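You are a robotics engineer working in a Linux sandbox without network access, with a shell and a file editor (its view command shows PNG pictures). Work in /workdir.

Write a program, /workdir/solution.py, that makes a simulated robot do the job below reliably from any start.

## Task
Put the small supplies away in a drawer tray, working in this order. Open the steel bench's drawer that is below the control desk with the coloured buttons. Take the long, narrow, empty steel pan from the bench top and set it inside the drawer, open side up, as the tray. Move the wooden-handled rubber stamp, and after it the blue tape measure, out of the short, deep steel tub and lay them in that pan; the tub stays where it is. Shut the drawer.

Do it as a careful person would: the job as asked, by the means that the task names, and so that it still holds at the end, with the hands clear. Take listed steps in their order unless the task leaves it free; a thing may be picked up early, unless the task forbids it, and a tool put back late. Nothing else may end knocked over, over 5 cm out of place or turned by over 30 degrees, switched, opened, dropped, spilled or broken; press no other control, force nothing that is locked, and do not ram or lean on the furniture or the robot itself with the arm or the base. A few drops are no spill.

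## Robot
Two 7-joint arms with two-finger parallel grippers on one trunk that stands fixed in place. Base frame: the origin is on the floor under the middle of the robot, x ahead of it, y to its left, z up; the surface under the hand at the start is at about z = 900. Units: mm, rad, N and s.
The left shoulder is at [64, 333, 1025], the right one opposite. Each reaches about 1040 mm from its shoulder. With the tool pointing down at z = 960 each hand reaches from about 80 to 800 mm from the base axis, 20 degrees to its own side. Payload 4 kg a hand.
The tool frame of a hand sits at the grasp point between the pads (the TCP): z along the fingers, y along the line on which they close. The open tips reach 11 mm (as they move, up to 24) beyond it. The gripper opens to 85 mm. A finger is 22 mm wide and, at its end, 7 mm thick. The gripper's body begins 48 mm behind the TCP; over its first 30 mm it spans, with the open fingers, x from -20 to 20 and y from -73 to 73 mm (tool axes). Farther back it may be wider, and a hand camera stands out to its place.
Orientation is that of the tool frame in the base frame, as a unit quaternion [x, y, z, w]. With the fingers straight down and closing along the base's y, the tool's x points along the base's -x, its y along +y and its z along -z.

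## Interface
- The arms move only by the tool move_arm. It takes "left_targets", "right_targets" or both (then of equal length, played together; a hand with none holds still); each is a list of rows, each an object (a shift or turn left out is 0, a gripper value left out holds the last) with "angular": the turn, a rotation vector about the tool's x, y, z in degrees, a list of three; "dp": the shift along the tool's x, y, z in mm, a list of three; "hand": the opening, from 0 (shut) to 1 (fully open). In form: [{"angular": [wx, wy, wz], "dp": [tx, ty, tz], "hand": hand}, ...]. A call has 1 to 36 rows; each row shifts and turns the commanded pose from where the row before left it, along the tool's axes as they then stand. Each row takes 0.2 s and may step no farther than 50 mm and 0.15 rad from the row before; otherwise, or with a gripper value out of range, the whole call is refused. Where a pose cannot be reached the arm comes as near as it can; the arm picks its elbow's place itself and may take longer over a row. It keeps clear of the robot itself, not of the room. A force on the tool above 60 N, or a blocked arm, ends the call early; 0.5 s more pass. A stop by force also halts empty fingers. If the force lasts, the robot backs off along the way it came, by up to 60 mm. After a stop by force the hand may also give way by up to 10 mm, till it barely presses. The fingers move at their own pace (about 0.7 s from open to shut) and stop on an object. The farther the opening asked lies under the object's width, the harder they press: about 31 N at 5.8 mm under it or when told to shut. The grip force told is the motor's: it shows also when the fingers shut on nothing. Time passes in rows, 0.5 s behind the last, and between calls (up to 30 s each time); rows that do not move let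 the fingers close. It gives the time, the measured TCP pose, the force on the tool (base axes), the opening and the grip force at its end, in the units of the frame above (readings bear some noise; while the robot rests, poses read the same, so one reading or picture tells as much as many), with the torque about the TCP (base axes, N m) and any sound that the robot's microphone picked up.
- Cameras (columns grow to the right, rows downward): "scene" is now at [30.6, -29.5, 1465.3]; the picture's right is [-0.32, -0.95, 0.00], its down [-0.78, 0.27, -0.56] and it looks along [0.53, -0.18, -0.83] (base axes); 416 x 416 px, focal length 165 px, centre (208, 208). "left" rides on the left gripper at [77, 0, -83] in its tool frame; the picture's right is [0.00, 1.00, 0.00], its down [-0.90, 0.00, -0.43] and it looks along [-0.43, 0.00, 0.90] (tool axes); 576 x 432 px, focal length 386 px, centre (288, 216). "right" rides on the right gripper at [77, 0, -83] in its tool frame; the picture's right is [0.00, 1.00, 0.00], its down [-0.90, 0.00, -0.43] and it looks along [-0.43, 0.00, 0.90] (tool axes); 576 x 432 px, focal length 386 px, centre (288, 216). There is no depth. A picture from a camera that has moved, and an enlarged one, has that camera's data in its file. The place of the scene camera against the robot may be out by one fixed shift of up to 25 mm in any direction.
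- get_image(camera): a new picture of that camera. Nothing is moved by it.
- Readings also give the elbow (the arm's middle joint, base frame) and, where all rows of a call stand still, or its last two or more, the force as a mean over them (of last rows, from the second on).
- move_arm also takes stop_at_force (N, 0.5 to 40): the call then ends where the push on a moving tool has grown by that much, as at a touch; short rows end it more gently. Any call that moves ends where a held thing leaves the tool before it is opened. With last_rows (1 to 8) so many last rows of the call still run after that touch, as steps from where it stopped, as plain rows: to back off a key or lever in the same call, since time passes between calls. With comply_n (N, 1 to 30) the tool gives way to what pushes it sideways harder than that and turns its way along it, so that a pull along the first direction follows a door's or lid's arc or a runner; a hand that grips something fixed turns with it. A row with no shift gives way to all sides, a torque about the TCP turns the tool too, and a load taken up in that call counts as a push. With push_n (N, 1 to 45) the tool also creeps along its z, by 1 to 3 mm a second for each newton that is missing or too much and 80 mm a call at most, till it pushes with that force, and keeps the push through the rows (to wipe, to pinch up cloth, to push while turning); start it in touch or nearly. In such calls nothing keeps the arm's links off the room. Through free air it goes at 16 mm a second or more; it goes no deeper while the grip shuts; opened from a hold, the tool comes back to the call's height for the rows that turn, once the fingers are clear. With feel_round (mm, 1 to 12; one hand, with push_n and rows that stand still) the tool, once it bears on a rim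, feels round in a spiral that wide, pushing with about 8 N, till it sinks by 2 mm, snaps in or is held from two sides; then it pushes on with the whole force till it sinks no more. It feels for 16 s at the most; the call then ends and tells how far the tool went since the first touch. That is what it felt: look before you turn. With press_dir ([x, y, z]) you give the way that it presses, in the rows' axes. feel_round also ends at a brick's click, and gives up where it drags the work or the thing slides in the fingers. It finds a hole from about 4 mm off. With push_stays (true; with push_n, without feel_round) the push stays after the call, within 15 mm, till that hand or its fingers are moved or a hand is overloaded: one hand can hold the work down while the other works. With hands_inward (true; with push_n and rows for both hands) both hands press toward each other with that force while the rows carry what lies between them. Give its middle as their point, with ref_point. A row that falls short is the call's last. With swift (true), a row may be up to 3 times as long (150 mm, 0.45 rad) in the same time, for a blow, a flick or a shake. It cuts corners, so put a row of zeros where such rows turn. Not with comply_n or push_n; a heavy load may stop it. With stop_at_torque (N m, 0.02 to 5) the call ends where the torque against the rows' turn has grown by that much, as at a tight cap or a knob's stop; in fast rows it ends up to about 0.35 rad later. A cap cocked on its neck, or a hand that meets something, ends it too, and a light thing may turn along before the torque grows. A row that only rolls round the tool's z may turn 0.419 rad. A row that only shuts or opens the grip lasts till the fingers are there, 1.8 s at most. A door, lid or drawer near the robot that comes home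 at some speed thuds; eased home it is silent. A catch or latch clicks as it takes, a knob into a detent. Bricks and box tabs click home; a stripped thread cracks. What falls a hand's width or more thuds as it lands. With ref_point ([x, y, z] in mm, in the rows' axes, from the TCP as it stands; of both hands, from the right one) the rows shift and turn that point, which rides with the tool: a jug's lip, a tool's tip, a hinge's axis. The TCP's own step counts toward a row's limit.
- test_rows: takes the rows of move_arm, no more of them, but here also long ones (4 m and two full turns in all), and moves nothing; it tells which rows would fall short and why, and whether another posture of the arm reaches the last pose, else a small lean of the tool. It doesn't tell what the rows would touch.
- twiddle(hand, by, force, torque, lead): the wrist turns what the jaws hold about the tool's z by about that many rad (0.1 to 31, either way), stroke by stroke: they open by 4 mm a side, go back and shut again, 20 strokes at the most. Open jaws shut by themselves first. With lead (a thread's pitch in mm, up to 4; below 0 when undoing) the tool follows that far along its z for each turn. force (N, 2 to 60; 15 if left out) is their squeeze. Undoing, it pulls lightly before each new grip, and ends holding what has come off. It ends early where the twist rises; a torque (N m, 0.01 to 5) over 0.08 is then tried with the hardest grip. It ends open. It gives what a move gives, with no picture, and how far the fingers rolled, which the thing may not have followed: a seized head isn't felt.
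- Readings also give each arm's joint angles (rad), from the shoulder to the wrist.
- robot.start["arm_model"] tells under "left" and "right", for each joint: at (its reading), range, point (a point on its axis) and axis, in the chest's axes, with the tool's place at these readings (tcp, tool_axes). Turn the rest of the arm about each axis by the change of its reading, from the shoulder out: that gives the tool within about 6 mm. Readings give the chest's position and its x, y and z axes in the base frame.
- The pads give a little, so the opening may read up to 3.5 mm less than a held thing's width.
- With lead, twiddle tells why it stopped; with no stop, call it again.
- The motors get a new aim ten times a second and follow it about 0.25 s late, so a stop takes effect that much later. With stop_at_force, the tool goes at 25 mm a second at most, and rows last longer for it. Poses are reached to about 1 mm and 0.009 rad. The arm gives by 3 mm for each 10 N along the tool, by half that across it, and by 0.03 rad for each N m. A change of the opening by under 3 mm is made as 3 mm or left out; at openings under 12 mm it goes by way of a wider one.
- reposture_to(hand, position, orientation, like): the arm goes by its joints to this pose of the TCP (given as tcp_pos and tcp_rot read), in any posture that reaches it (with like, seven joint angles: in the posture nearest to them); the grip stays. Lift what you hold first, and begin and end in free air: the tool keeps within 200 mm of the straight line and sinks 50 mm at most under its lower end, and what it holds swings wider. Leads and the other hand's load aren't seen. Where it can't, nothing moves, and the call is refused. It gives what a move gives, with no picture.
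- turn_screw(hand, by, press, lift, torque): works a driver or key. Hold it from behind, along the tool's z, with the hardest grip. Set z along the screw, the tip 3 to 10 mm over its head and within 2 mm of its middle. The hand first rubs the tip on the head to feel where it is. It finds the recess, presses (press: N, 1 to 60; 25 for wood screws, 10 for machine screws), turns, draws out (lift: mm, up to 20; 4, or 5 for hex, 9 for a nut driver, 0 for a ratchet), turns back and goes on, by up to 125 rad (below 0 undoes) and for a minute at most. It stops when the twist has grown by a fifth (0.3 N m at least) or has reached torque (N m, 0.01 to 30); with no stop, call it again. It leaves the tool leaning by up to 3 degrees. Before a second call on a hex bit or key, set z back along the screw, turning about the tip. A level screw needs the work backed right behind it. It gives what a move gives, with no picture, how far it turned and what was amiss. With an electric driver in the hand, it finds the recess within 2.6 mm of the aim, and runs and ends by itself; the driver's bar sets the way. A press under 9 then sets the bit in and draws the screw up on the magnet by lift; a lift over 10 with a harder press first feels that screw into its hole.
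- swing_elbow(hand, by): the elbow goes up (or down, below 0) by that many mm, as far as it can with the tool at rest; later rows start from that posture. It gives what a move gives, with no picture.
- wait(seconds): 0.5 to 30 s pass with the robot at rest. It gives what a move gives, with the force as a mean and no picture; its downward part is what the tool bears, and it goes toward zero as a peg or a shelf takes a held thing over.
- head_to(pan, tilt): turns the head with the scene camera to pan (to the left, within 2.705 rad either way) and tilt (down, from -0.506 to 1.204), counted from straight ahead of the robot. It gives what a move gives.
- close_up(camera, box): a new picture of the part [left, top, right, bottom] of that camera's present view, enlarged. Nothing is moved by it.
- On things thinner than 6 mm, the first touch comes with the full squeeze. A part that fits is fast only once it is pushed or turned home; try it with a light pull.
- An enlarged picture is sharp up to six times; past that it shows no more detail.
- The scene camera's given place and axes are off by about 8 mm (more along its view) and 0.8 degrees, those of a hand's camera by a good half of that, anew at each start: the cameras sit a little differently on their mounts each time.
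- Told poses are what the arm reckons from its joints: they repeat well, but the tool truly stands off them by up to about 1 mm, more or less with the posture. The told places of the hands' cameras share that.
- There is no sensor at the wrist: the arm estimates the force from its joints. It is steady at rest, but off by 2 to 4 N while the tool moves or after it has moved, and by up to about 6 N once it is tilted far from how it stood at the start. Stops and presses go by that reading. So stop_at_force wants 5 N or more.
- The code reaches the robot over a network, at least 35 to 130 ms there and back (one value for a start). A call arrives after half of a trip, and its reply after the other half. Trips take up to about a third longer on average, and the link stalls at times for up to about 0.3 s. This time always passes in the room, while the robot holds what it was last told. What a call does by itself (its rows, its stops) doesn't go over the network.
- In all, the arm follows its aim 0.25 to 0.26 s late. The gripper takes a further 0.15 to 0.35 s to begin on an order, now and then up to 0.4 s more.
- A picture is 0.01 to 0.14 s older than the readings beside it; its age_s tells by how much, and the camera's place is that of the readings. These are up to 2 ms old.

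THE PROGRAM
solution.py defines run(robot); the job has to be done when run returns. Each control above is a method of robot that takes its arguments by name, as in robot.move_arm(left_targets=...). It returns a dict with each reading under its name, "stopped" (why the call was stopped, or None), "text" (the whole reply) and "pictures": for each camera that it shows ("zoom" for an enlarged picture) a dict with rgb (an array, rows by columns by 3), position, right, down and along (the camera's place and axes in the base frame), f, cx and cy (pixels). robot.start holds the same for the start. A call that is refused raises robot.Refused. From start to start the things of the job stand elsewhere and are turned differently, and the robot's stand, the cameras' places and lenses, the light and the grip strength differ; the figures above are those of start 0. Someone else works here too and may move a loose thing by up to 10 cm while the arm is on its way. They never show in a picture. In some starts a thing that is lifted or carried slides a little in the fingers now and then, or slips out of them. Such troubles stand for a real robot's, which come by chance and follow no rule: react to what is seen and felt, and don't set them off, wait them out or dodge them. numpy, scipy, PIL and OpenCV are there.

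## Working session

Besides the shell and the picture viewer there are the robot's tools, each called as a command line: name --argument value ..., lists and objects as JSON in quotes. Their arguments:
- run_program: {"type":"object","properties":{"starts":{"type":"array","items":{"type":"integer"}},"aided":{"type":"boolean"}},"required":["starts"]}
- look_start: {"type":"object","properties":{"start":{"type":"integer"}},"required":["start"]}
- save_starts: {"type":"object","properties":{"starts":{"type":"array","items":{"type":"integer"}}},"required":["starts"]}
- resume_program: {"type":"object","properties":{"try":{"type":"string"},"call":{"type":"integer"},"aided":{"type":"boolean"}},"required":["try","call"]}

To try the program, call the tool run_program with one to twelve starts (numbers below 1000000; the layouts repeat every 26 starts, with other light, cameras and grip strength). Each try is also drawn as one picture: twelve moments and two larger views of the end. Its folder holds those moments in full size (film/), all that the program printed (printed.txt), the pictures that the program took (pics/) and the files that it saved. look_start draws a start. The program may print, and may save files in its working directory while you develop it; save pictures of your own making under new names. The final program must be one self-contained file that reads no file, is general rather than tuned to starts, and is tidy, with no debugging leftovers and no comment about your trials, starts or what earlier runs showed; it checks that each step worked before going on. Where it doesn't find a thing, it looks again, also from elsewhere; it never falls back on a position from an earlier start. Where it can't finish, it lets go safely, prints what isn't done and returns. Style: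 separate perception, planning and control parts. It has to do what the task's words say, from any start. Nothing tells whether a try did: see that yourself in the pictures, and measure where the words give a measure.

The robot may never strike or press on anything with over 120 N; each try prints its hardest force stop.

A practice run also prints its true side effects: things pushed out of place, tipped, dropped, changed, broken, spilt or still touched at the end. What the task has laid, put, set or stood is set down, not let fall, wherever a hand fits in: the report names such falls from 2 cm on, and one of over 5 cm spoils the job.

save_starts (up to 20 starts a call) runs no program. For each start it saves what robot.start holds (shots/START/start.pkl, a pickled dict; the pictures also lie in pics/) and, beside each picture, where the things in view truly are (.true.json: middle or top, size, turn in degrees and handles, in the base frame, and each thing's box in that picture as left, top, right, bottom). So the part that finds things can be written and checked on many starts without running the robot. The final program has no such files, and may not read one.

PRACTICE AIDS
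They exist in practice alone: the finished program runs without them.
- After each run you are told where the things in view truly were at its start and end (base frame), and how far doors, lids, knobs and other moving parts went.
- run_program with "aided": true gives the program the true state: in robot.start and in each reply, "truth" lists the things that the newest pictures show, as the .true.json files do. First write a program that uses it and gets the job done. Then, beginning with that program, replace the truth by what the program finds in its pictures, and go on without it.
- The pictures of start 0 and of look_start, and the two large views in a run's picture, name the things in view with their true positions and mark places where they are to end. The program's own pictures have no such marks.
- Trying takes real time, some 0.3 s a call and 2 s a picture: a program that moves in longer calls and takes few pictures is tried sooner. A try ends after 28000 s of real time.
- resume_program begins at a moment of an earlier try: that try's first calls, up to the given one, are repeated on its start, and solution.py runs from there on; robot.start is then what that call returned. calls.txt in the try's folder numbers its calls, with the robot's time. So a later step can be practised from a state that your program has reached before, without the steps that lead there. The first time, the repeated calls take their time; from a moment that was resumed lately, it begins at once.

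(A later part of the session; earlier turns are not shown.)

run_program --starts '[7800,7801,7802,7803,7804,7805,7806,7807,7808,7809,7810,7811]'

```text
start 7800: the program ran to its end; ended at 362 s after 172 calls; force stops 0; side effects: none; picture: runs/034_start7800/film.png
truly, at the start (base frame, mm): stationery drawer middle [733.0, -280.0, 771.0], slid to 0.0 (shut 0.0, open 380.0); small steel pan middle [605.0, -406.0, 932.0], turned 62.0 degrees; rubber stamp middle [873.0, -138.0, 943.0], turned -135.0 degrees; small pan top [605.0, -406.0, 904.0], turned 62.0 degrees; tape measure middle [824.0, -88.0, 937.0], turned -135.0 degrees; front flap of the packing case middle [575.0, -652.0, 1141.0], turned to 100.0 degrees (shut 0.0, open 125.0)
truly, at the end (base frame, mm): stationery drawer middle [733.0, -280.0, 771.0], slid to 0.0 (shut 0.0, open 380.0); small steel pan middle [838.0, -281.0, 767.0], turned 45.0 degrees; rubber stamp middle [879.0, -239.0, 778.0], turned -143.0 degrees; tape measure middle [802.0, -318.0, 772.0], turned 136.0 degrees; front flap of the packing case middle [575.0, -652.0, 1141.0], turned to 100.0 degrees (shut 0.0, open 125.0)
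truly, parts that move: stationery drawer slides from 0 (shut) to 380 (open) mm: 0 at the start, 0 to 333.8 on the way, 0 at the end; front flap of the packing case turns from 0 (shut) to 125 (open) degrees: 100 at the start, 100 to 100 on the way, 100 at the end; right flap of the packing case turns from 0 (shut) to 125 (open) degrees: 100 at the start, 100 to 100 on the way, 100 at the end; left flap of the packing case turns from 0 (shut) to 125 (open) degrees: 100 at the start, 100 to 100 on the way, 100 at the end; emergency stop slides from 0 (shut) to 9 (open) mm: 0 at the start, 0 to 0 on the way, 0 at the end; count zero button slides from 0 (shut) to 5 (open) mm: -0 at the start, -0 to -0 on the way, -0 at the end; reset button slides from 0 (shut) to 5 (open) mm: -0 at the start, -0 to -0 on the way, -0 at the end; stop button slides from 0 (shut) to 5 (open) mm: -0 at the start, -0 to -0 on the way, -0 at the end

start 7801: the program ran to its end; ended at 358 s after 165 calls; force stops 0; side effects: none; picture: runs/034_start7801/film.png
truly, at the start (base frame, mm): stationery drawer middle [662.0, -280.0, 771.0], slid to 0.0 (shut 0.0, open 380.0); small steel pan middle [500.0, -340.0, 932.0], turned -122.0 degrees; rubber stamp middle [803.0, -138.0, 943.0], turned -135.0 degrees; small pan top [500.0, -340.0, 904.0], turned -122.0 degrees; tape measure middle [753.0, -88.0, 937.0], turned -135.0 degrees; front flap of the packing case middle [504.0, -652.0, 1141.0], turned to 100.0 degrees (shut 0.0, open 125.0); left flap of the packing case middle [741.0, -652.0, 1137.0], turned to 100.0 degrees (shut 0.0, open 125.0); packing case middle [622.0, -771.0, 980.0], turned -135.0 degrees; emergency stop middle [831.0, -585.0, 991.0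], slid to 0.0 (shut 0.0, open 9.0)
truly, at the end (base frame, mm): stationery drawer middle [662.0, -280.0, 771.0], slid to -0.0 (shut 0.0, open 380.0); small steel pan middle [706.0, -217.0, 767.0], turned -135.0 degrees; rubber stamp middle [748.0, -175.0, 778.0], turned -123.0 degrees; tape measure middle [670.0, -255.0, 772.0], turned -136.0 degrees; front flap of the packing case middle [504.0, -652.0, 1141.0], turned to 100.0 degrees (shut 0.0, open 125.0)
truly, parts that move: stationery drawer slides from 0 (shut) to 380 (open) mm: 0 at the start, 0 to 278.7 on the way, -0 at the end; front flap of the packing case turns from 0 (shut) to 125 (open) degrees: 100 at the start, 100 to 100 on the way, 100 at the end; left flap of the packing case turns from 0 (shut) to 125 (open) degrees: 100 at the start, 100 to 100 on the way, 100 at the end; emergency stop slides from 0 (shut) to 9 (open) mm: 0 at the start, 0 to 0 on the way, 0 at the end; right flap of the packing case turns from 0 (shut) to 125 (open) degrees: 100 at the start, 100 to 100 on the way, 100 at the end; reset button slides from 0 (shut) to 5 (open) mm: -0 at the start, -0 to -0 on the way, -0 at the end; jog button slides from 0 (shut) to 5 (open) mm: -0 at the start, -0 to -0 on the way, -0 at the end; stop button slides from 0 (shut) to 5 (open) mm: -0 at the start, -0 to -0 on the way, -0 at the end

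start 7802: the program ran to its end; ended at 351 s after 164 calls; force stops 0; side effects: none; picture: runs/034_start7802/film.png
truly, at the start (base frame, mm): stationery drawer middle [662.0, -209.0, 771.0], slid to 0.0 (shut 0.0, open 380.0); small steel pan middle [612.0, -254.0, 932.0], turned -153.0 degrees; rubber stamp middle [803.0, -67.0, 943.0], turned -135.0 degrees; small pan top [612.0, -254.0, 904.0], turned -153.0 degrees; tape measure middle [753.0, -18.0, 937.0], turned -135.0 degrees; front flap of the packing case middle [504.0, -582.0, 1141.0], turned to 100.0 degrees (shut 0.0, open 125.0)
truly, at the end (base frame, mm): stationery drawer middle [662.0, -209.0, 771.0], slid to -0.0 (shut 0.0, open 380.0); small steel pan middle [697.0, -152.0, 767.0], turned -135.0 degrees; rubber stamp middle [739.0, -108.0, 778.0], turned -127.0 degrees; tape measure middle [662.0, -190.0, 772.0], turned -135.0 degrees; front flap of the packing case middle [504.0, -582.0, 1141.0], turned to 100.0 degrees (shut 0.0, open 125.0); right flap of the packing case middle [504.0, -818.0, 1137.0], turned to 100.0 degrees (shut 0.0, open 125.0)
truly, parts that move: stationery drawer slides from 0 (shut) to 380 (open) mm: 0 at the start, 0 to 279.3 on the way, -0 at the end; front flap of the packing case turns from 0 (shut) to 125 (open) degrees: 100 at the start, 100 to 100 on the way, 100 at the end; left flap of the packing case turns from 0 (shut) to 125 (open) degrees: 100 at the start, 100 to 100 on the way, 100 at the end; right flap of the packing case turns from 0 (shut) to 125 (open) degrees: 100 at the start, 100 to 100 on the way, 100 at the end; emergency stop slides from 0 (shut) to 9 (open) mm: 0 at the start, 0 to 0 on the way,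 0 at the end; stop button slides from 0 (shut) to 5 (open) mm: -0 at the start, -0 to -0 on the way, -0 at the end; reset button slides from 0 (shut) to 5 (open) mm: -0 at the start, -0 to -0 on the way, -0 at the end; start button slides from 0 (shut) to 5 (open) mm: -0 at the start, -0 to -0 on the way, -0 at the end

start 7803: the program ran to its end; ended at 337 s after 159 calls; force stops 0; side effects: none; picture: runs/034_start7803/film.png
truly, at the start (base frame, mm): stationery drawer middle [662.0, -280.0, 771.0], slid to 0.0 (shut 0.0, open 380.0); small steel pan middle [458.0, -386.0, 932.0], turned -139.0 degrees; rubber stamp middle [803.0, -138.0, 943.0], turned -135.0 degrees; small pan top [458.0, -386.0, 904.0], turned -139.0 degrees; tape measure middle [753.0, -88.0, 937.0], turned -135.0 degrees; scrap tub middle [778.0, -113.0, 940.0], turned -135.0 degrees; front flap of the packing case middle [504.0, -652.0, 1141.0], turned to 100.0 degrees (shut 0.0, open 125.0)
truly, at the end (base frame, mm): stationery drawer middle [662.0, -280.0, 771.0], slid to -0.0 (shut 0.0, open 380.0); small steel pan middle [712.0, -210.0, 767.0], turned -134.0 degrees; rubber stamp middle [747.0, -172.0, 778.0], turned -134.0 degrees; tape measure middle [676.0, -246.0, 772.0], turned 136.0 degrees; front flap of the packing case middle [504.0, -652.0, 1141.0], turned to 100.0 degrees (shut 0.0, open 125.0)
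truly, parts that move: stationery drawer slides from 0 (shut) to 380 (open) mm: 0 at the start, 0 to 279.9 on the way, -0 at the end; front flap of the packing case turns from 0 (shut) to 125 (open) degrees: 100 at the start, 100 to 100 on the way, 100 at the end; right flap of the packing case turns from 0 (shut) to 125 (open) degrees: 100 at the start, 100 to 100 on the way, 100 at the end; left flap of the packing case turns from 0 (shut) to 125 (open) degrees: 100 at the start, 100 to 100 on the way, 100 at the end; emergency stop slides from 0 (shut) to 9 (open) mm: 0 at the start, 0 to 0 on the way, 0 at the end; reset button slides from 0 (shut) to 5 (open) mm: -0 at the start, -0 to -0 on the way, -0 at the end; stop button slides from 0 (shut) to 5 (open) mm: -0 at the start, -0 to -0 on the way, -0 at the end; jog button slides from 0 (shut) to 5 (open) mm: -0 at the start, -0 to -0 on the way, -0 at the end

start 7804: the program ran to its end; ended at 336 s after 158 calls; force stops 0; side effects: none; picture: runs/034_start7804/film.png
truly, at the start (base frame, mm): stationery drawer middle [697.0, -245.0, 771.0], slid to 0.0 (shut 0.0, open 380.0); small steel pan middle [598.0, -358.0, 932.0], turned -152.0 degrees; rubber stamp middle [838.0, -103.0, 943.0], turned -135.0 degrees; small pan top [598.0, -358.0, 904.0], turned -152.0 degrees; tape measure middle [788.0, -53.0, 937.0], turned -135.0 degrees; front flap of the packing case middle [539.0, -617.0, 1141.0], turned to 100.0 degrees (shut 0.0, open 125.0); scrap tub middle [813.0, -78.0, 940.0], turned -135.0 degrees
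truly, at the end (base frame, mm): stationery drawer middle [697.0, -245.0, 771.0], slid to -0.0 (shut 0.0, open 380.0); small steel pan middle [743.0, -178.0, 767.0], turned -135.0 degrees; rubber stamp middle [786.0, -134.0, 778.0], turned -131.0 degrees; tape measure middle [706.0, -214.0, 772.0], turned -135.0 degrees; front flap of the packing case middle [539.0, -617.0, 1141.0], turned to 100.0 degrees (shut 0.0, open 125.0)
truly, parts that move: stationery drawer slides from 0 (shut) to 380 (open) mm: 0 at the start, 0 to 330.4 on the way, -0 at the end; front flap of the packing case turns from 0 (shut) to 125 (open) degrees: 100 at the start, 100 to 100 on the way, 100 at the end; right flap of the packing case turns from 0 (shut) to 125 (open) degrees: 100 at the start, 100 to 100 on the way, 100 at the end; left flap of the packing case turns from 0 (shut) to 125 (open) degrees: 100 at the start, 100 to 100 on the way, 100 at the end; emergency stop slides from 0 (shut) to 9 (open) mm: 0 at the start, 0 to 0 on the way, 0 at the end; reset button slides from 0 (shut) to 5 (open) mm: -0 at the start, -0 to -0 on the way, -0 at the end; stop button slides from 0 (shut) to 5 (open) mm: -0 at the start, -0 to -0 on the way, -0 at the end; jog button slides from 0 (shut) to 5 (open) mm: -0 at the start, -0 to -0 on the way, -0 at the end

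start 7805: the program ran to its end; ended at 415 s after 188 calls; force stops 0; side effects: none; picture: runs/034_start7805/film.png
truly, at the start (base frame, mm): stationery drawer middle [627.0, -245.0, 771.0], slid to 0.0 (shut 0.0, open 380.0); small steel pan middle [687.0, -361.0, 932.0], turned -64.0 degrees; rubber stamp middle [767.0, -102.0, 943.0], turned -135.0 degrees; small pan top [687.0, -361.0, 904.0], turned -64.0 degrees; tape measure middle [718.0, -53.0, 937.0], turned -135.0 degrees; scrap tub middle [742.0, -78.0, 940.0], turned -135.0 degrees
truly, at the end (base frame, mm): stationery drawer middle [627.0, -245.0, 771.0], slid to -0.0 (shut 0.0, open 380.0); small steel pan middle [660.0, -166.0, 767.0], turned -135.0 degrees; rubber stamp middle [696.0, -127.0, 778.0], turned -134.0 degrees; tape measure middle [624.0, -203.0, 772.0], turned -135.0 degrees; front flap of the packing case middle [469.0, -617.0, 1141.0], turned to 100.0 degrees (shut 0.0, open 125.0); right flap of the packing case middle [469.0, -854.0, 1137.0], turned to 100.0 degrees (shut 0.0, open 125.0)
truly, parts that move: stationery drawer slides from 0 (shut) to 380 (open) mm: 0 at the start, 0 to 229.6 on the way, -0 at the end; front flap of the packing case turns from 0 (shut) to 125 (open) degrees: 100 at the start, 100 to 100 on the way, 100 at the end; left flap of the packing case turns from 0 (shut) to 125 (open) degrees: 100 at the start, 100 to 100 on the way, 100 at the end; right flap of the packing case turns from 0 (shut) to 125 (open) degrees: 100 at the start, 100 to 100 on the way, 100 at the end; reset button slides from 0 (shut) to 5 (open) mm: -0 at the start, -0 to -0 on the way, -0 at the end; stop button slides from 0 (shut)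 to 5 (open) mm: -0 at the start, -0 to -0 on the way, -0 at the end; jog button slides from 0 (shut) to 5 (open) mm: -0 at the start, -0 to -0 on the way, -0 at the end; emergency stop slides from 0 (shut) to 9 (open) mm: 0 at the start, 0 to 0 on the way, 0 at the end

start 7806: the program ran to its end; ended at 348 s after 155 calls; force stops 0; side effects: none; picture: runs/034_start7806/film.png
truly, at the start (base frame, mm): stationery drawer middle [740.0, 132.0, 771.0], slid to 0.0 (shut 0.0, open 380.0); small steel pan middle [779.0, 132.0, 932.0], turned -140.0 degrees; rubber stamp middle [598.0, 272.0, 943.0], turned -45.0 degrees; small pan top [779.0, 132.0, 904.0], turned -140.0 degrees; tape measure middle [548.0, 223.0, 937.0], turned -45.0 degrees; scrap tub middle [573.0, 247.0, 940.0], turned -45.0 degrees
truly, at the end (base frame, mm): stationery drawer middle [740.0, 132.0, 771.0], slid to -0.0 (shut 0.0, open 380.0); small steel pan middle [675.0, 176.0, 767.0], turned -45.0 degrees; rubber stamp middle [640.0, 213.0, 778.0], turned -46.0 degrees; tape measure middle [711.0, 139.0, 772.0], turned -90.0 degrees
truly, parts that move: stationery drawer slides from 0 (shut) to 380 (open) mm: 0 at the start, 0 to 334.5 on the way, -0 at the end; stop button slides from 0 (shut) to 5 (open) mm: -0 at the start, -0 to -0 on the way, -0 at the end; reset button slides from 0 (shut) to 5 (open) mm: -0 at the start, -0 to -0 on the way, -0 at the end; jog button slides from 0 (shut) to 5 (open) mm: -0 at the start, -0 to -0 on the way, -0 at the end; speed dial turns from 0 (shut) to 100 (open) degrees: 50 at the start, 50 to 50 on the way, 50 at the end; pitch dial turns from 0 (shut) to 100 (open) degrees: 100 at the start, 100 to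 100 on the way, 100 at the end; count zero button slides from 0 (shut) to 5 (open) mm: -0 at the start, -0 to -0 on the way, -0 at the end; left flap of the packing case turns from 0 (shut) to 125 (open) degrees: 100 at the start, 100 to 100 on the way, 100 at the end
Trying again, as the pan is not where it was.

start 7807: the program ran to its end; ended at 360 s after 179 calls; force stops 0; side effects: none; picture: runs/034_start7807/film.png
truly, at the start (base frame, mm): stationery drawer middle [733.0, -280.0, 771.0], slid to 0.0 (shut 0.0, open 380.0); small steel pan middle [638.0, -274.0, 932.0], turned -46.0 degrees; rubber stamp middle [873.0, -138.0, 943.0], turned -135.0 degrees; small pan top [638.0, -274.0, 904.0], turned -46.0 degrees; tape measure middle [824.0, -88.0, 937.0], turned -135.0 degrees
truly, at the end (base frame, mm): stationery drawer middle [733.0, -280.0, 771.0], slid to -0.0 (shut 0.0, open 380.0); small steel pan middle [767.0, -224.0, 767.0], turned 46.0 degrees; rubber stamp middle [810.0, -182.0, 778.0], turned -132.0 degrees; tape measure middle [731.0, -261.0, 772.0], turned -134.0 degrees; front flap of the packing case middle [575.0, -653.0, 1141.0], turned to 100.0 degrees (shut 0.0, open 125.0)
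truly, parts that move: stationery drawer slides from 0 (shut) to 380 (open) mm: 0 at the start, 0 to 333.5 on the way, -0 at the end; front flap of the packing case turns from 0 (shut) to 125 (open) degrees: 100 at the start, 100 to 100 on the way, 100 at the end; right flap of the packing case turns from 0 (shut) to 125 (open) degrees: 100 at the start, 100 to 100 on the way, 100 at the end; left flap of the packing case turns from 0 (shut) to 125 (open) degrees: 100 at the start, 100 to 100 on the way, 100 at the end; emergency stop slides from 0 (shut) to 9 (open) mm: 0 at the start, 0 to 0 on the way, 0 at the end; reset button slides from 0 (shut) to 5 (open) mm: -0 at the start, -0 to -0 on the way, -0 at the end; stop button slides from 0 (shut) to 5 (open) mm: -0 at the start, -0 to -0 on the way, -0 at the end; jog button slides from 0 (shut) to 5 (open) mm: -0 at the start, -0 to -0 on the way, -0 at the end
Trying again, as the pan is not where it was.

start 7808: the program ran to its end; ended at 392 s after 182 calls; force stops 0; side effects: none; picture: runs/034_start7808/film.png
truly, at the start (base frame, mm): stationery drawer middle [697.0, -245.0, 771.0], slid to 0.0 (shut 0.0, open 380.0); small steel pan middle [715.0, -327.0, 932.0], turned 155.0 degrees; rubber stamp middle [838.0, -102.0, 943.0], turned -135.0 degrees; small pan top [715.0, -327.0, 904.0], turned 155.0 degrees; tape measure middle [788.0, -53.0, 937.0], turned -135.0 degrees; scrap tub middle [813.0, -78.0, 940.0], turned -135.0 degrees
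truly, at the end (base frame, mm): stationery drawer middle [697.0, -245.0, 771.0], slid to -0.0 (shut 0.0, open 380.0); small steel pan middle [734.0, -184.0, 767.0], turned -135.0 degrees; rubber stamp middle [776.0, -139.0, 778.0], turned -129.0 degrees; tape measure middle [699.0, -221.0, 772.0], turned -135.0 degrees; front flap of the packing case middle [540.0, -617.0, 1141.0], turned to 100.0 degrees (shut 0.0, open 125.0)
truly, parts that move: stationery drawer slides from 0 (shut) to 380 (open) mm: 0 at the start, 0 to 327.3 on the way, -0 at the end; front flap of the packing case turns from 0 (shut) to 125 (open) degrees: 100 at the start, 100 to 100 on the way, 100 at the end; right flap of the packing case turns from 0 (shut) to 125 (open) degrees: 100 at the start, 100 to 100 on the way, 100 at the end; left flap of the packing case turns from 0 (shut) to 125 (open) degrees: 100 at the start, 100 to 100 on the way, 100 at the end; jog button slides from 0 (shut) to 5 (open) mm: -0 at the start, -0 to -0 on the way, -0 at the end; count zero button slides from 0 (shut) to 5 (open) mm: -0 at the start, -0 to -0 on the way, -0 at the end; reset button slides from 0 (shut) to 5 (open) mm: -0 at the start, -0 to -0 on the way, -0 at the end; emergency stop slides from 0 (shut) to 9 (open) mm: 0 at the start, 0 to 0 on the way, 0 at the end

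start 7809: the program ran to its end; ended at 353 s after 165 calls; force stops 0; side effects: none; picture: runs/034_start7809/film.png
truly, at the start (base frame, mm): stationery drawer middle [697.0, -245.0, 771.0], slid to 0.0 (shut 0.0, open 380.0); small steel pan middle [553.0, -400.0, 932.0], turned 80.0 degrees; rubber stamp middle [838.0, -102.0, 943.0], turned -135.0 degrees; small pan top [553.0, -400.0, 904.0], turned 80.0 degrees; tape measure middle [788.0, -53.0, 937.0], turned -135.0 degrees; front flap of the packing case middle [540.0, -617.0, 1141.0], turned to 100.0 degrees (shut 0.0, open 125.0); scrap tub middle [813.0, -78.0, 940.0], turned -135.0 degrees
truly, at the end (base frame, mm): stationery drawer middle [697.0, -245.0, 771.0], slid to -0.0 (shut 0.0, open 380.0); small steel pan middle [746.0, -180.0, 767.0], turned -136.0 degrees; rubber stamp middle [790.0, -138.0, 778.0], turned -126.0 degrees; tape measure middle [711.0, -216.0, 772.0], turned -136.0 degrees; front flap of the packing case middle [540.0, -617.0, 1141.0], turned to 100.0 degrees (shut 0.0, open 125.0)
truly, parts that move: stationery drawer slides from 0 (shut) to 380 (open) mm: 0 at the start, 0 to 329.8 on the way, -0 at the end; front flap of the packing case turns from 0 (shut) to 125 (open) degrees: 100 at the start, 100 to 100 on the way, 100 at the end; right flap of the packing case turns from 0 (shut) to 125 (open) degrees: 100 at the start, 100 to 100 on the way, 100 at the end; left flap of the packing case turns from 0 (shut) to 125 (open) degrees: 100 at the start, 100 to 100 on the way, 100 at the end; emergency stop slides from 0 (shut) to 9 (open) mm: 0 at the start, 0 to 0 on the way, 0 at the end; stop button slides from 0 (shut) to 5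 (open) mm: -0 at the start, -0 to -0 on the way, -0 at the end; reset button slides from 0 (shut) to 5 (open) mm: -0 at the start, -0 to -0 on the way, -0 at the end; count zero button slides from 0 (shut) to 5 (open) mm: -0 at the start, -0 to -0 on the way, -0 at the end

start 7810: the program ran to its end; ended at 342 s after 163 calls; force stops 0; side effects: none; picture: runs/034_start7810/film.png
truly, at the start (base frame, mm): stationery drawer middle [697.0, -316.0, 771.0], slid to 0.0 (shut 0.0, open 380.0); small steel pan middle [438.0, -489.0, 932.0], turned 67.0 degrees; rubber stamp middle [838.0, -173.0, 943.0], turned -135.0 degrees; small pan top [438.0, -489.0, 904.0], turned 67.0 degrees; front flap of the packing case middle [539.0, -688.0, 1141.0], turned to 100.0 degrees (shut 0.0, open 125.0)
truly, at the end (base frame, mm): stationery drawer middle [697.0, -316.0, 771.0], slid to -0.0 (shut 0.0, open 380.0); small steel pan middle [742.0, -252.0, 767.0], turned 45.0 degrees; rubber stamp middle [783.0, -209.0, 778.0], turned -126.0 degrees; tape measure middle [706.0, -289.0, 772.0], turned -135.0 degrees; front flap of the packing case middle [539.0, -688.0, 1141.0], turned to 100.0 degrees (shut 0.0, open 125.0)
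truly, parts that move: stationery drawer slides from 0 (shut) to 380 (open) mm: 0 at the start, 0 to 331.7 on the way, -0 at the end; front flap of the packing case turns from 0 (shut) to 125 (open) degrees: 100 at the start, 100 to 100 on the way, 100 at the end; left flap of the packing case turns from 0 (shut) to 125 (open) degrees: 100 at the start, 100 to 100 on the way, 100 at the end; emergency stop slides from 0 (shut) to 9 (open) mm: 0 at the start, 0 to 0 on the way, 0 at the end; count zero button slides from 0 (shut) to 5 (open) mm: -0 at the start, -0 to -0 on the way, -0 at the end; right flap of the packing case turns from 0 (shut) to 125 (open) degrees: 100 at the start, 100 to 100 on the way, 100 at the end; reset button slides from 0 (shut) to 5 (open) mm: -0 at the start, -0 to -0 on the way, -0 at the end; stop button slides from 0 (shut) to 5 (open) mm: -0 at the start, -0 to -0 on the way, -0 at the end

start 7811: the program ran to its end; ended at 351 s after 169 calls; force stops 0; side effects: none; picture: runs/034_start7811/film.png
truly, at the start (base frame, mm): stationery drawer middle [733.0, -280.0, 771.0], slid to 0.0 (shut 0.0, open 380.0); small steel pan middle [511.0, -410.0, 932.0], turned 33.0 degrees; rubber stamp middle [873.0, -138.0, 943.0], turned -135.0 degrees; small pan top [511.0, -410.0, 904.0], turned 33.0 degrees; tape measure middle [824.0, -88.0, 937.0], turned -135.0 degrees; front flap of the packing case middle [575.0, -652.0, 1141.0], turned to 100.0 degrees (shut 0.0, open 125.0)
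truly, at the end (base frame, mm): stationery drawer middle [733.0, -280.0, 771.0], slid to -0.0 (shut 0.0, open 380.0); small steel pan middle [773.0, -220.0, 767.0], turned 46.0 degrees; rubber stamp middle [816.0, -174.0, 778.0], turned -127.0 degrees; tape measure middle [737.0, -258.0, 772.0], turned -134.0 degrees; front flap of the packing case middle [575.0, -652.0, 1141.0], turned to 100.0 degrees (shut 0.0, open 125.0)
truly, parts that move: stationery drawer slides from 0 (shut) to 380 (open) mm: 0 at the start, 0 to 337.2 on the way, -0 at the end; front flap of the packing case turns from 0 (shut) to 125 (open) degrees: 100 at the start, 100 to 100 on the way, 100 at the end; right flap of the packing case turns from 0 (shut) to 125 (open) degrees: 100 at the start, 100 to 100 on the way, 100 at the end; left flap of the packing case turns from 0 (shut) to 125 (open) degrees: 100 at the start, 100 to 100 on the way, 100 at the end; emergency stop slides from 0 (shut) to 9 (open) mm: 0 at the start, 0 to 0 on the way, 0 at the end; count zero button slides from 0 (shut) to 5 (open) mm: -0 at the start, -0 to -0 on the way, -0 at the end; reset button slides from 0 (shut) to 5 (open) mm: -0 at the start, -0 to -0 on the way, -0 at the end; stop button slides from 0 (shut) to 5 (open) mm: -0 at the start, -0 to -0 on the way, -0 at the end
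```

run_program --starts '[7812,7813,7814,7815,7816,7817,7818,7819,7820,7821,7822,7823]'

```text
start 7812: the program ran to its end; ended at 407 s after 183 calls; force stops 0; side effects: none; picture: runs/035_start7812/film.png
truly, at the start (base frame, mm): stationery drawer middle [697.0, -245.0, 771.0], slid to 0.0 (shut 0.0, open 380.0); small steel pan middle [700.0, -303.0, 932.0], turned 137.0 degrees; rubber stamp middle [838.0, -102.0, 943.0], turned -135.0 degrees; small pan top [700.0, -303.0, 904.0], turned 137.0 degrees; tape measure middle [788.0, -53.0, 937.0], turned -135.0 degrees; front flap of the packing case middle [540.0, -617.0, 1141.0], turned to 100.0 degrees (shut 0.0, open 125.0); scrap tub middle [813.0, -78.0, 940.0], turned -135.0 degrees
truly, at the end (base frame, mm): stationery drawer middle [697.0, -245.0, 771.0], slid to -0.0 (shut 0.0, open 380.0); small steel pan middle [736.0, -184.0, 767.0], turned -135.0 degrees; rubber stamp middle [779.0, -143.0, 778.0], turned -131.0 degrees; tape measure middle [702.0, -221.0, 772.0], turned -135.0 degrees; front flap of the packing case middle [540.0, -617.0, 1141.0], turned to 100.0 degrees (shut 0.0, open 125.0)
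truly, parts that move: stationery drawer slides from 0 (shut) to 380 (open) mm: 0 at the start, 0 to 328.7 on the way, -0 at the end; front flap of the packing case turns from 0 (shut) to 125 (open) degrees: 100 at the start, 100 to 100 on the way, 100 at the end; left flap of the packing case turns from 0 (shut) to 125 (open) degrees: 100 at the start, 100 to 100 on the way, 100 at the end; right flap of the packing case turns from 0 (shut) to 125 (open) degrees: 100 at the start, 100 to 100 on the way, 100 at the end; emergency stop slides from 0 (shut) to 9 (open) mm: 0 at the start, 0 to 0 on the way, 0 at the end; count zero button slides from 0 (shut) to 5 (open) mm: -0 at the start, -0 to -0 on the way, -0 at the end; jog button slides from 0 (shut) to 5 (open) mm: -0 at the start, -0 to -0 on the way, -0 at the end; reset button slides from 0 (shut) to 5 (open) mm: -0 at the start, -0 to -0 on the way, -0 at the end
Trying again, as the pan is not where it was.

start 7813: the program ran to its end; ended at 393 s after 184 calls; force stops 0; side effects: none; picture: runs/035_start7813/film.png
truly, at the start (base frame, mm): stationery drawer middle [733.0, -280.0, 771.0], slid to 0.0 (shut 0.0, open 380.0); small steel pan middle [600.0, -404.0, 932.0], turned -112.0 degrees; rubber stamp middle [873.0, -138.0, 943.0], turned -135.0 degrees; small pan top [600.0, -404.0, 904.0], turned -112.0 degrees; tape measure middle [824.0, -88.0, 937.0], turned -135.0 degrees; front flap of the packing case middle [575.0, -652.0, 1141.0], turned to 100.0 degrees (shut 0.0, open 125.0)
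truly, at the end (base frame, mm): stationery drawer middle [733.0, -280.0, 771.0], slid to -0.0 (shut 0.0, open 380.0); small steel pan middle [768.0, -224.0, 767.0], turned 46.0 degrees; rubber stamp middle [811.0, -182.0, 778.0], turned -133.0 degrees; tape measure middle [732.0, -261.0, 772.0], turned -134.0 degrees; front flap of the packing case middle [575.0, -652.0, 1141.0], turned to 100.0 degrees (shut 0.0, open 125.0)
truly, parts that move: stationery drawer slides from 0 (shut) to 380 (open) mm: 0 at the start, 0 to 335.2 on the way, -0 at the end; front flap of the packing case turns from 0 (shut) to 125 (open) degrees: 100 at the start, 100 to 100 on the way, 100 at the end; right flap of the packing case turns from 0 (shut) to 125 (open) degrees: 100 at the start, 100 to 100 on the way, 100 at the end; left flap of the packing case turns from 0 (shut) to 125 (open) degrees: 100 at the start, 100 to 100 on the way, 100 at the end; emergency stop slides from 0 (shut) to 9 (open) mm: 0 at the start, 0 to 0 on the way, 0 at the end; count zero button slides from 0 (shut) to 5 (open) mm: -0 at the start, -0 to -0 on the way, -0 at the end; jog button slides from 0 (shut) to 5 (open) mm: -0 at the start, -0 to -0 on the way, -0 at the end; mode switch turns from 0 (shut) to 100 (open) degrees: -0 at the start, -0 to -0 on the way, -0 at the end
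Trying again, as the pan is not where it was.

start 7814: the program ran to its end; ended at 356 s after 167 calls; force stops 0; side effects: none; picture: runs/035_start7814/film.png
truly, at the start (base frame, mm): stationery drawer middle [662.0, -280.0, 771.0], slid to 0.0 (shut 0.0, open 380.0); small steel pan middle [585.0, -272.0, 932.0], turned -33.0 degrees; rubber stamp middle [803.0, -138.0, 943.0], turned -135.0 degrees; small pan top [585.0, -272.0, 904.0], turned -33.0 degrees; tape measure middle [753.0, -88.0, 937.0], turned -135.0 degrees; front flap of the packing case middle [504.0, -652.0, 1141.0], turned to 100.0 degrees (shut 0.0, open 125.0); packing case middle [622.0, -771.0, 980.0], turned -135.0 degrees
truly, at the end (base frame, mm): stationery drawer middle [662.0, -280.0, 771.0], slid to 0.0 (shut 0.0, open 380.0); small steel pan middle [705.0, -214.0, 767.0], turned 45.0 degrees; rubber stamp middle [747.0, -178.0, 778.0], turned -138.0 degrees; tape measure middle [670.0, -250.0, 772.0], turned -135.0 degrees; front flap of the packing case middle [504.0, -652.0, 1141.0], turned to 100.0 degrees (shut 0.0, open 125.0)
truly, parts that move: stationery drawer slides from 0 (shut) to 380 (open) mm: 0 at the start, 0 to 278.6 on the way, 0 at the end; front flap of the packing case turns from 0 (shut) to 125 (open) degrees: 100 at the start, 100 to 100 on the way, 100 at the end; emergency stop slides from 0 (shut) to 9 (open) mm: 0 at the start, 0 to 0 on the way, 0 at the end; right flap of the packing case turns from 0 (shut) to 125 (open) degrees: 100 at the start, 100 to 100 on the way, 100 at the end; left flap of the packing case turns from 0 (shut) to 125 (open) degrees: 100 at the start, 100 to 100 on the way, 100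 at the end; reset button slides from 0 (shut) to 5 (open) mm: -0 at the start, -0 to -0 on the way, -0 at the end; jog button slides from 0 (shut) to 5 (open) mm: -0 at the start, -0 to -0 on the way, -0 at the end; stop button slides from 0 (shut) to 5 (open) mm: -0 at the start, -0 to -0 on the way, -0 at the end

start 7815: the program ran to its end; ended at 367 s after 165 calls; force stops 0; side effects: none; picture: runs/035_start7815/film.png
truly, at the start (base frame, mm): stationery drawer middle [697.0, -315.0, 771.0], slid to 0.0 (shut 0.0, open 380.0); small steel pan middle [641.0, -418.0, 932.0], turned -125.0 degrees; rubber stamp middle [838.0, -173.0, 943.0], turned -135.0 degrees; tape measure middle [788.0, -123.0, 937.0], turned -135.0 degrees; front flap of the packing case middle [540.0, -688.0, 1141.0], turned to 100.0 degrees (shut 0.0, open 125.0)
truly, at the end (base frame, mm): stationery drawer middle [697.0, -315.0, 771.0], slid to -0.0 (shut 0.0, open 380.0); small steel pan middle [740.0, -251.0, 767.0], turned 46.0 degrees; rubber stamp middle [781.0, -207.0, 778.0], turned -129.0 degrees; tape measure middle [704.0, -287.0, 772.0], turned -135.0 degrees; front flap of the packing case middle [540.0, -688.0, 1141.0], turned to 100.0 degrees (shut 0.0, open 125.0)
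truly, parts that move: stationery drawer slides from 0 (shut) to 380 (open) mm: 0 at the start, 0 to 332.1 on the way, -0 at the end; front flap of the packing case turns from 0 (shut) to 125 (open) degrees: 100 at the start, 100 to 100 on the way, 100 at the end; right flap of the packing case turns from 0 (shut) to 125 (open) degrees: 100 at the start, 100 to 100 on the way, 100 at the end; left flap of the packing case turns from 0 (shut) to 125 (open) degrees: 100 at the start, 100 to 100 on the way, 100 at the end; reset button slides from 0 (shut) to 5 (open) mm: -0 at the start, -0 to -0 on the way, -0 at the end; stop button slides from 0 (shut) to 5 (open) mm: -0 at the start, -0 to -0 on the way, -0 at the end; emergency stop slides from 0 (shut) to 9 (open) mm: 0 at the start, 0 to 0 on the way, 0 at the end; count zero button slides from 0 (shut) to 5 (open) mm: -0 at the start, -0 to -0 on the way, -0 at the end

start 7816: the program ran to its end; ended at 367 s after 164 calls; force stops 0; side effects: none; picture: runs/035_start7816/film.png
truly, at the start (base frame, mm): stationery drawer middle [662.0, -280.0, 771.0], slid to 0.0 (shut 0.0, open 380.0); small steel pan middle [528.0, -387.0, 932.0], turned 92.0 degrees; rubber stamp middle [803.0, -138.0, 943.0], turned -135.0 degrees; small pan top [528.0, -387.0, 904.0], turned 92.0 degrees; tape measure middle [753.0, -88.0, 937.0], turned -135.0 degrees; front flap of the packing case middle [504.0, -652.0, 1141.0], turned to 100.0 degrees (shut 0.0, open 125.0); scrap tub middle [778.0, -113.0, 940.0], turned -135.0 degrees
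truly, at the end (base frame, mm): stationery drawer middle [662.0, -280.0, 771.0], slid to -0.0 (shut 0.0, open 380.0); small steel pan middle [711.0, -207.0, 767.0], turned -135.0 degrees; rubber stamp middle [748.0, -170.0, 778.0], turned -134.0 degrees; tape measure middle [676.0, -244.0, 772.0], turned -135.0 degrees; front flap of the packing case middle [504.0, -652.0, 1141.0], turned to 100.0 degrees (shut 0.0, open 125.0)
truly, parts that move: stationery drawer slides from 0 (shut) to 380 (open) mm: 0 at the start, 0 to 279 on the way, -0 at the end; front flap of the packing case turns from 0 (shut) to 125 (open) degrees: 100 at the start, 100 to 100 on the way, 100 at the end; right flap of the packing case turns from 0 (shut) to 125 (open) degrees: 100 at the start, 100 to 100 on the way, 100 at the end; left flap of the packing case turns from 0 (shut) to 125 (open) degrees: 100 at the start, 100 to 100 on the way, 100 at the end; reset button slides from 0 (shut) to 5 (open) mm: -0 at the start, -0 to -0 on the way, -0 at the end; stop button slides from 0 (shut) to 5 (open) mm: -0 at the start, -0 to -0 on the way, -0 at the end; emergency stop slides from 0 (shut) to 9 (open) mm: 0 at the start, 0 to 0 on the way, 0 at the end; jog button slides from 0 (shut) to 5 (open) mm: -0 at the start, -0 to -0 on the way, -0 at the end

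start 7817: the program ran to its end; ended at 352 s after 164 calls; force stops 0; side effects: none; picture: runs/035_start7817/film.png
truly, at the start (base frame, mm): stationery drawer middle [662.0, -280.0, 771.0], slid to 0.0 (shut 0.0, open 380.0); small steel pan middle [474.0, -400.0, 932.0], turned -88.0 degrees; rubber stamp middle [803.0, -138.0, 943.0], turned -135.0 degrees; small pan top [474.0, -400.0, 904.0], turned -88.0 degrees; tape measure middle [753.0, -88.0, 937.0], turned -135.0 degrees; front flap of the packing case middle [504.0, -652.0, 1141.0], turned to 100.0 degrees (shut 0.0, open 125.0); scrap tub middle [778.0, -113.0, 940.0], turned -135.0 degrees
truly, at the end (base frame, mm): stationery drawer middle [662.0, -280.0, 771.0], slid to 0.0 (shut 0.0, open 380.0); small steel pan middle [712.0, -206.0, 767.0], turned 45.0 degrees; rubber stamp middle [755.0, -168.0, 778.0], turned -137.0 degrees; tape measure middle [676.0, -241.0, 772.0], turned -135.0 degrees; front flap of the packing case middle [504.0, -652.0, 1141.0], turned to 100.0 degrees (shut 0.0, open 125.0)
truly, parts that move: stationery drawer slides from 0 (shut) to 380 (open) mm: 0 at the start, 0 to 279.2 on the way, 0 at the end; front flap of the packing case turns from 0 (shut) to 125 (open) degrees: 100 at the start, 100 to 100 on the way, 100 at the end; left flap of the packing case turns from 0 (shut) to 125 (open) degrees: 100 at the start, 100 to 100 on the way, 100 at the end; reset button slides from 0 (shut) to 5 (open) mm: -0 at the start, -0 to -0 on the way, -0 at the end; jog button slides from 0 (shut) to 5 (open) mm: -0 at the start, -0 to -0 on the way, -0 at the end; stop button slides from 0 (shut) to 5 (open) mm: -0 at the start,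 -0 to -0 on the way, -0 at the end; count zero button slides from 0 (shut) to 5 (open) mm: -0 at the start, -0 to -0 on the way, -0 at the end; start button slides from 0 (shut) to 5 (open) mm: -0 at the start, -0 to -0 on the way, -0 at the end

start 7818: the program ran to its end; ended at 352 s after 163 calls; force stops 0; side effects: none; picture: runs/035_start7818/film.png
truly, at the start (base frame, mm): stationery drawer middle [697.0, -245.0, 771.0], slid to 0.0 (shut 0.0, open 380.0); small steel pan middle [625.0, -287.0, 932.0], turned -52.0 degrees; rubber stamp middle [838.0, -103.0, 943.0], turned -135.0 degrees; small pan top [625.0, -287.0, 904.0], turned -52.0 degrees; tape measure middle [788.0, -53.0, 937.0], turned -135.0 degrees
truly, at the end (base frame, mm): stationery drawer middle [697.0, -245.0, 771.0], slid to -0.0 (shut 0.0, open 380.0); small steel pan middle [727.0, -193.0, 767.0], turned 45.0 degrees; rubber stamp middle [768.0, -149.0, 778.0], turned -130.0 degrees; tape measure middle [691.0, -230.0, 772.0], turned -135.0 degrees; front flap of the packing case middle [539.0, -617.0, 1141.0], turned to 100.0 degrees (shut 0.0, open 125.0)
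truly, parts that move: stationery drawer slides from 0 (shut) to 380 (open) mm: 0 at the start, 0 to 329 on the way, -0 at the end; front flap of the packing case turns from 0 (shut) to 125 (open) degrees: 100 at the start, 100 to 100 on the way, 100 at the end; right flap of the packing case turns from 0 (shut) to 125 (open) degrees: 100 at the start, 100 to 100 on the way, 100 at the end; left flap of the packing case turns from 0 (shut) to 125 (open) degrees: 100 at the start, 100 to 100 on the way, 100 at the end; emergency stop slides from 0 (shut) to 9 (open) mm: 0 at the start, 0 to 0 on the way, 0 at the end; reset button slides from 0 (shut) to 5 (open) mm: -0 at the start, -0 to -0 on the way, -0 at the end; stop button slides from 0 (shut) to 5 (open) mm: -0 at the start, -0 to -0 on the way, -0 at the end; jog button slides from 0 (shut) to 5 (open) mm: -0 at the start, -0 to -0 on the way, -0 at the end

start 7819: the program ran to its end; ended at 367 s after 168 calls; force stops 0; side effects: none; picture: runs/035_start7819/film.png
truly, at the start (base frame, mm): stationery drawer middle [662.0, -209.0, 771.0], slid to 0.0 (shut 0.0, open 380.0); small steel pan middle [564.0, -358.0, 932.0], turned 61.0 degrees; rubber stamp middle [803.0, -67.0, 943.0], turned -135.0 degrees; small pan top [564.0, -358.0, 904.0], turned 61.0 degrees; tape measure middle [753.0, -17.0, 937.0], turned -135.0 degrees; front flap of the packing case middle [504.0, -582.0, 1141.0], turned to 100.0 degrees (shut 0.0, open 125.0)
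truly, at the end (base frame, mm): stationery drawer middle [662.0, -209.0, 771.0], slid to -0.0 (shut 0.0, open 380.0); small steel pan middle [717.0, -215.0, 767.0], turned -136.0 degrees; rubber stamp middle [760.0, -172.0, 778.0], turned -127.0 degrees; tape measure middle [681.0, -251.0, 772.0], turned 134.0 degrees; front flap of the packing case middle [504.0, -582.0, 1141.0], turned to 100.0 degrees (shut 0.0, open 125.0); right flap of the packing case middle [504.0, -818.0, 1137.0], turned to 100.0 degrees (shut 0.0, open 125.0)
truly, parts that move: stationery drawer slides from 0 (shut) to 380 (open) mm: 0 at the start, 0 to 280.7 on the way, -0 at the end; front flap of the packing case turns from 0 (shut) to 125 (open) degrees: 100 at the start, 100 to 100 on the way, 100 at the end; right flap of the packing case turns from 0 (shut) to 125 (open) degrees: 100 at the start, 100 to 100 on the way, 100 at the end; left flap of the packing case turns from 0 (shut) to 125 (open) degrees: 100 at the start, 100 to 100 on the way, 100 at the end; reset button slides from 0 (shut) to 5 (open) mm: -0 at the start, -0 to -0 on the way, -0 at the end; stop button slides from 0 (shut) to 5 (open) mm: -0 at the start, -0 to -0 on the way, -0 at the end; jog button slides from 0 (shut) to 5 (open) mm: -0 at the start, -0 to -0 on the way, -0 at the end; start button slides from 0 (shut) to 5 (open) mm: -0 at the start, -0 to -0 on the way, -0 at the end

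start 7820: the program ran to its end; ended at 352 s after 159 calls; force stops 0; side effects: none; picture: runs/035_start7820/film.png
truly, at the start (base frame, mm): stationery drawer middle [811.0, 132.0, 771.0], slid to 0.0 (shut 0.0, open 380.0); small steel pan middle [834.0, 64.0, 932.0], turned -28.0 degrees; rubber stamp middle [668.0, 272.0, 943.0], turned -45.0 degrees; small pan top [834.0, 64.0, 904.0], turned -28.0 degrees; tape measure middle [619.0, 223.0, 937.0], turned -45.0 degrees; scrap tub middle [643.0, 247.0, 940.0], turned -45.0 degrees
truly, at the end (base frame, mm): stationery drawer middle [811.0, 132.0, 771.0], slid to -0.0 (shut 0.0, open 380.0); small steel pan middle [809.0, 238.0, 767.0], turned -46.0 degrees; rubber stamp middle [773.0, 279.0, 778.0], turned -46.0 degrees; tape measure middle [846.0, 200.0, 772.0], turned -46.0 degrees
truly, parts that move: stationery drawer slides from 0 (shut) to 380 (open) mm: 0 at the start, 0 to 337.2 on the way, -0 at the end; start button slides from 0 (shut) to 5 (open) mm: -0 at the start, -0 to -0 on the way, -0 at the end; stop button slides from 0 (shut) to 5 (open) mm: -0 at the start, -0 to -0 on the way, -0 at the end; reset button slides from 0 (shut) to 5 (open) mm: -0 at the start, -0 to -0 on the way, -0 at the end; jog button slides from 0 (shut) to 5 (open) mm: -0 at the start, -0 to -0 on the way, -0 at the end; speed dial turns from 0 (shut) to 100 (open) degrees: 50 at the start, 50 to 50 on the way, 50 at the end; front flap of the packing case turns from 0 (shut) to 125 (open) degrees: 100 at the start, 100 to 100 on the way, 100 at the end; emergency stop slides from 0 (shut) to 9 (open) mm: 0 at the start, 0 to 0 on the way, 0 at the end

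start 7821: the program ran to its end; ended at 382 s after 174 calls; force stops 0; side effects: none; picture: runs/035_start7821/film.png
truly, at the start (base frame, mm): stationery drawer middle [697.0, -245.0, 771.0], slid to 0.0 (shut 0.0, open 380.0); small steel pan middle [488.0, -434.0, 932.0], turned 139.0 degrees; rubber stamp middle [838.0, -103.0, 943.0], turned -135.0 degrees; small pan top [488.0, -434.0, 904.0], turned 139.0 degrees; tape measure middle [788.0, -53.0, 937.0], turned -135.0 degrees; scrap tub middle [813.0, -78.0, 940.0], turned -135.0 degrees; front flap of the packing case middle [539.0, -617.0, 1141.0], turned to 100.0 degrees (shut 0.0, open 125.0)
truly, at the end (base frame, mm): stationery drawer middle [697.0, -245.0, 771.0], slid to -0.0 (shut 0.0, open 380.0); small steel pan middle [735.0, -186.0, 767.0], turned -135.0 degrees; rubber stamp middle [776.0, -145.0, 778.0], turned -134.0 degrees; tape measure middle [699.0, -222.0, 772.0], turned -135.0 degrees; front flap of the packing case middle [539.0, -617.0, 1141.0], turned to 100.0 degrees (shut 0.0, open 125.0)
truly, parts that move: stationery drawer slides from 0 (shut) to 380 (open) mm: 0 at the start, 0 to 331.5 on the way, -0 at the end; front flap of the packing case turns from 0 (shut) to 125 (open) degrees: 100 at the start, 100 to 100 on the way, 100 at the end; right flap of the packing case turns from 0 (shut) to 125 (open) degrees: 100 at the start, 100 to 100 on the way, 100 at the end; left flap of the packing case turns from 0 (shut) to 125 (open) degrees: 100 at the start, 100 to 100 on the way, 100 at the end; emergency stop slides from 0 (shut) to 9 (open) mm: 0 at the start, 0 to 0 on the way, 0 at the end; count zero button slides from 0 (shut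) to 5 (open) mm: -0 at the start, -0 to -0 on the way, -0 at the end; jog button slides from 0 (shut) to 5 (open) mm: -0 at the start, -0 to -0 on the way, -0 at the end; reset button slides from 0 (shut) to 5 (open) mm: -0 at the start, -0 to -0 on the way, -0 at the end

start 7822: the program ran to its end; ended at 360 s after 166 calls; force stops 0; side effects: none; picture: runs/035_start7822/film.png
truly, at the start (base frame, mm): stationery drawer middle [662.0, -209.0, 771.0], slid to 0.0 (shut 0.0, open 380.0); small steel pan middle [567.0, -225.0, 932.0], turned -48.0 degrees; rubber stamp middle [803.0, -67.0, 943.0], turned -135.0 degrees; small pan top [567.0, -225.0, 904.0], turned -48.0 degrees; tape measure middle [753.0, -18.0, 937.0], turned -135.0 degrees; front flap of the packing case middle [504.0, -582.0, 1141.0], turned to 100.0 degrees (shut 0.0, open 125.0); scrap tub middle [778.0, -42.0, 940.0], turned -135.0 degrees
truly, at the end (base frame, mm): stationery drawer middle [662.0, -209.0, 771.0], slid to -0.0 (shut 0.0, open 380.0); small steel pan middle [687.0, -159.0, 767.0], turned 46.0 degrees; rubber stamp middle [727.0, -115.0, 778.0], turned -125.0 degrees; tape measure middle [651.0, -197.0, 772.0], turned -135.0 degrees; front flap of the packing case middle [504.0, -582.0, 1141.0], turned to 100.0 degrees (shut 0.0, open 125.0); right flap of the packing case middle [504.0, -818.0, 1137.0], turned to 100.0 degrees (shut 0.0, open 125.0)
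truly, parts that move: stationery drawer slides from 0 (shut) to 380 (open) mm: 0 at the start, 0 to 282.6 on the way, -0 at the end; front flap of the packing case turns from 0 (shut) to 125 (open) degrees: 100 at the start, 100 to 100 on the way, 100 at the end; left flap of the packing case turns from 0 (shut) to 125 (open) degrees: 100 at the start, 100 to 100 on the way, 100 at the end; right flap of the packing case turns from 0 (shut) to 125 (open) degrees: 100 at the start, 100 to 100 on the way, 100 at the end; emergency stop slides from 0 (shut) to 9 (open) mm: 0 at the start, 0 to 0 on the way, 0 at the end; reset button slides from 0 (shut) to 5 (open) mm: -0 at the start, -0 to -0 on the way, -0 at the end; jog button slides from 0 (shut) to 5 (open) mm: -0 at the start, -0 to -0 on the way, -0 at the end; stop button slides from 0 (shut) to 5 (open) mm: -0 at the start, -0 to -0 on the way, -0 at the end

start 7823: the program ran to its end; ended at 367 s after 168 calls; force stops 0; side effects: none; picture: runs/035_start7823/film.png
truly, at the start (base frame, mm): stationery drawer middle [662.0, -280.0, 771.0], slid to 0.0 (shut 0.0, open 380.0); small steel pan middle [603.0, -319.0, 932.0], turned 118.0 degrees; rubber stamp middle [803.0, -138.0, 943.0], turned -135.0 degrees; small pan top [603.0, -319.0, 904.0], turned 118.0 degrees; tape measure middle [753.0, -88.0, 937.0], turned -135.0 degrees; front flap of the packing case middle [504.0, -653.0, 1141.0], turned to 100.0 degrees (shut 0.0, open 125.0); scrap tub middle [778.0, -113.0, 940.0], turned -135.0 degrees
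truly, at the end (base frame, mm): stationery drawer middle [662.0, -280.0, 771.0], slid to 0.0 (shut 0.0, open 380.0); small steel pan middle [713.0, -208.0, 767.0], turned -135.0 degrees; rubber stamp middle [752.0, -168.0, 778.0], turned -135.0 degrees; tape measure middle [678.0, -245.0, 772.0], turned -134.0 degrees; front flap of the packing case middle [504.0, -653.0, 1141.0], turned to 100.0 degrees (shut 0.0, open 125.0)
truly, parts that move: stationery drawer slides from 0 (shut) to 380 (open) mm: 0 at the start, 0 to 281.2 on the way, 0 at the end; front flap of the packing case turns from 0 (shut) to 125 (open) degrees: 100 at the start, 100 to 100 on the way, 100 at the end; left flap of the packing case turns from 0 (shut) to 125 (open) degrees: 100 at the start, 100 to 100 on the way, 100 at the end; right flap of the packing case turns from 0 (shut) to 125 (open) degrees: 100 at the start, 100 to 100 on the way, 100 at the end; reset button slides from 0 (shut) to 5 (open) mm: -0 at the start, -0 to -0 on the way, -0 at the end; stop button slides from 0 (shut) to 5 (open) mm: -0 at the start, -0 to -0 on the way, -0 at the end; jog button slides from 0 (shut) to 5 (open) mm: -0 at the start, -0 to -0 on the way, -0 at the end; start button slides from 0 (shut) to 5 (open) mm: -0 at the start, -0 to -0 on the way, -0 at the end
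```

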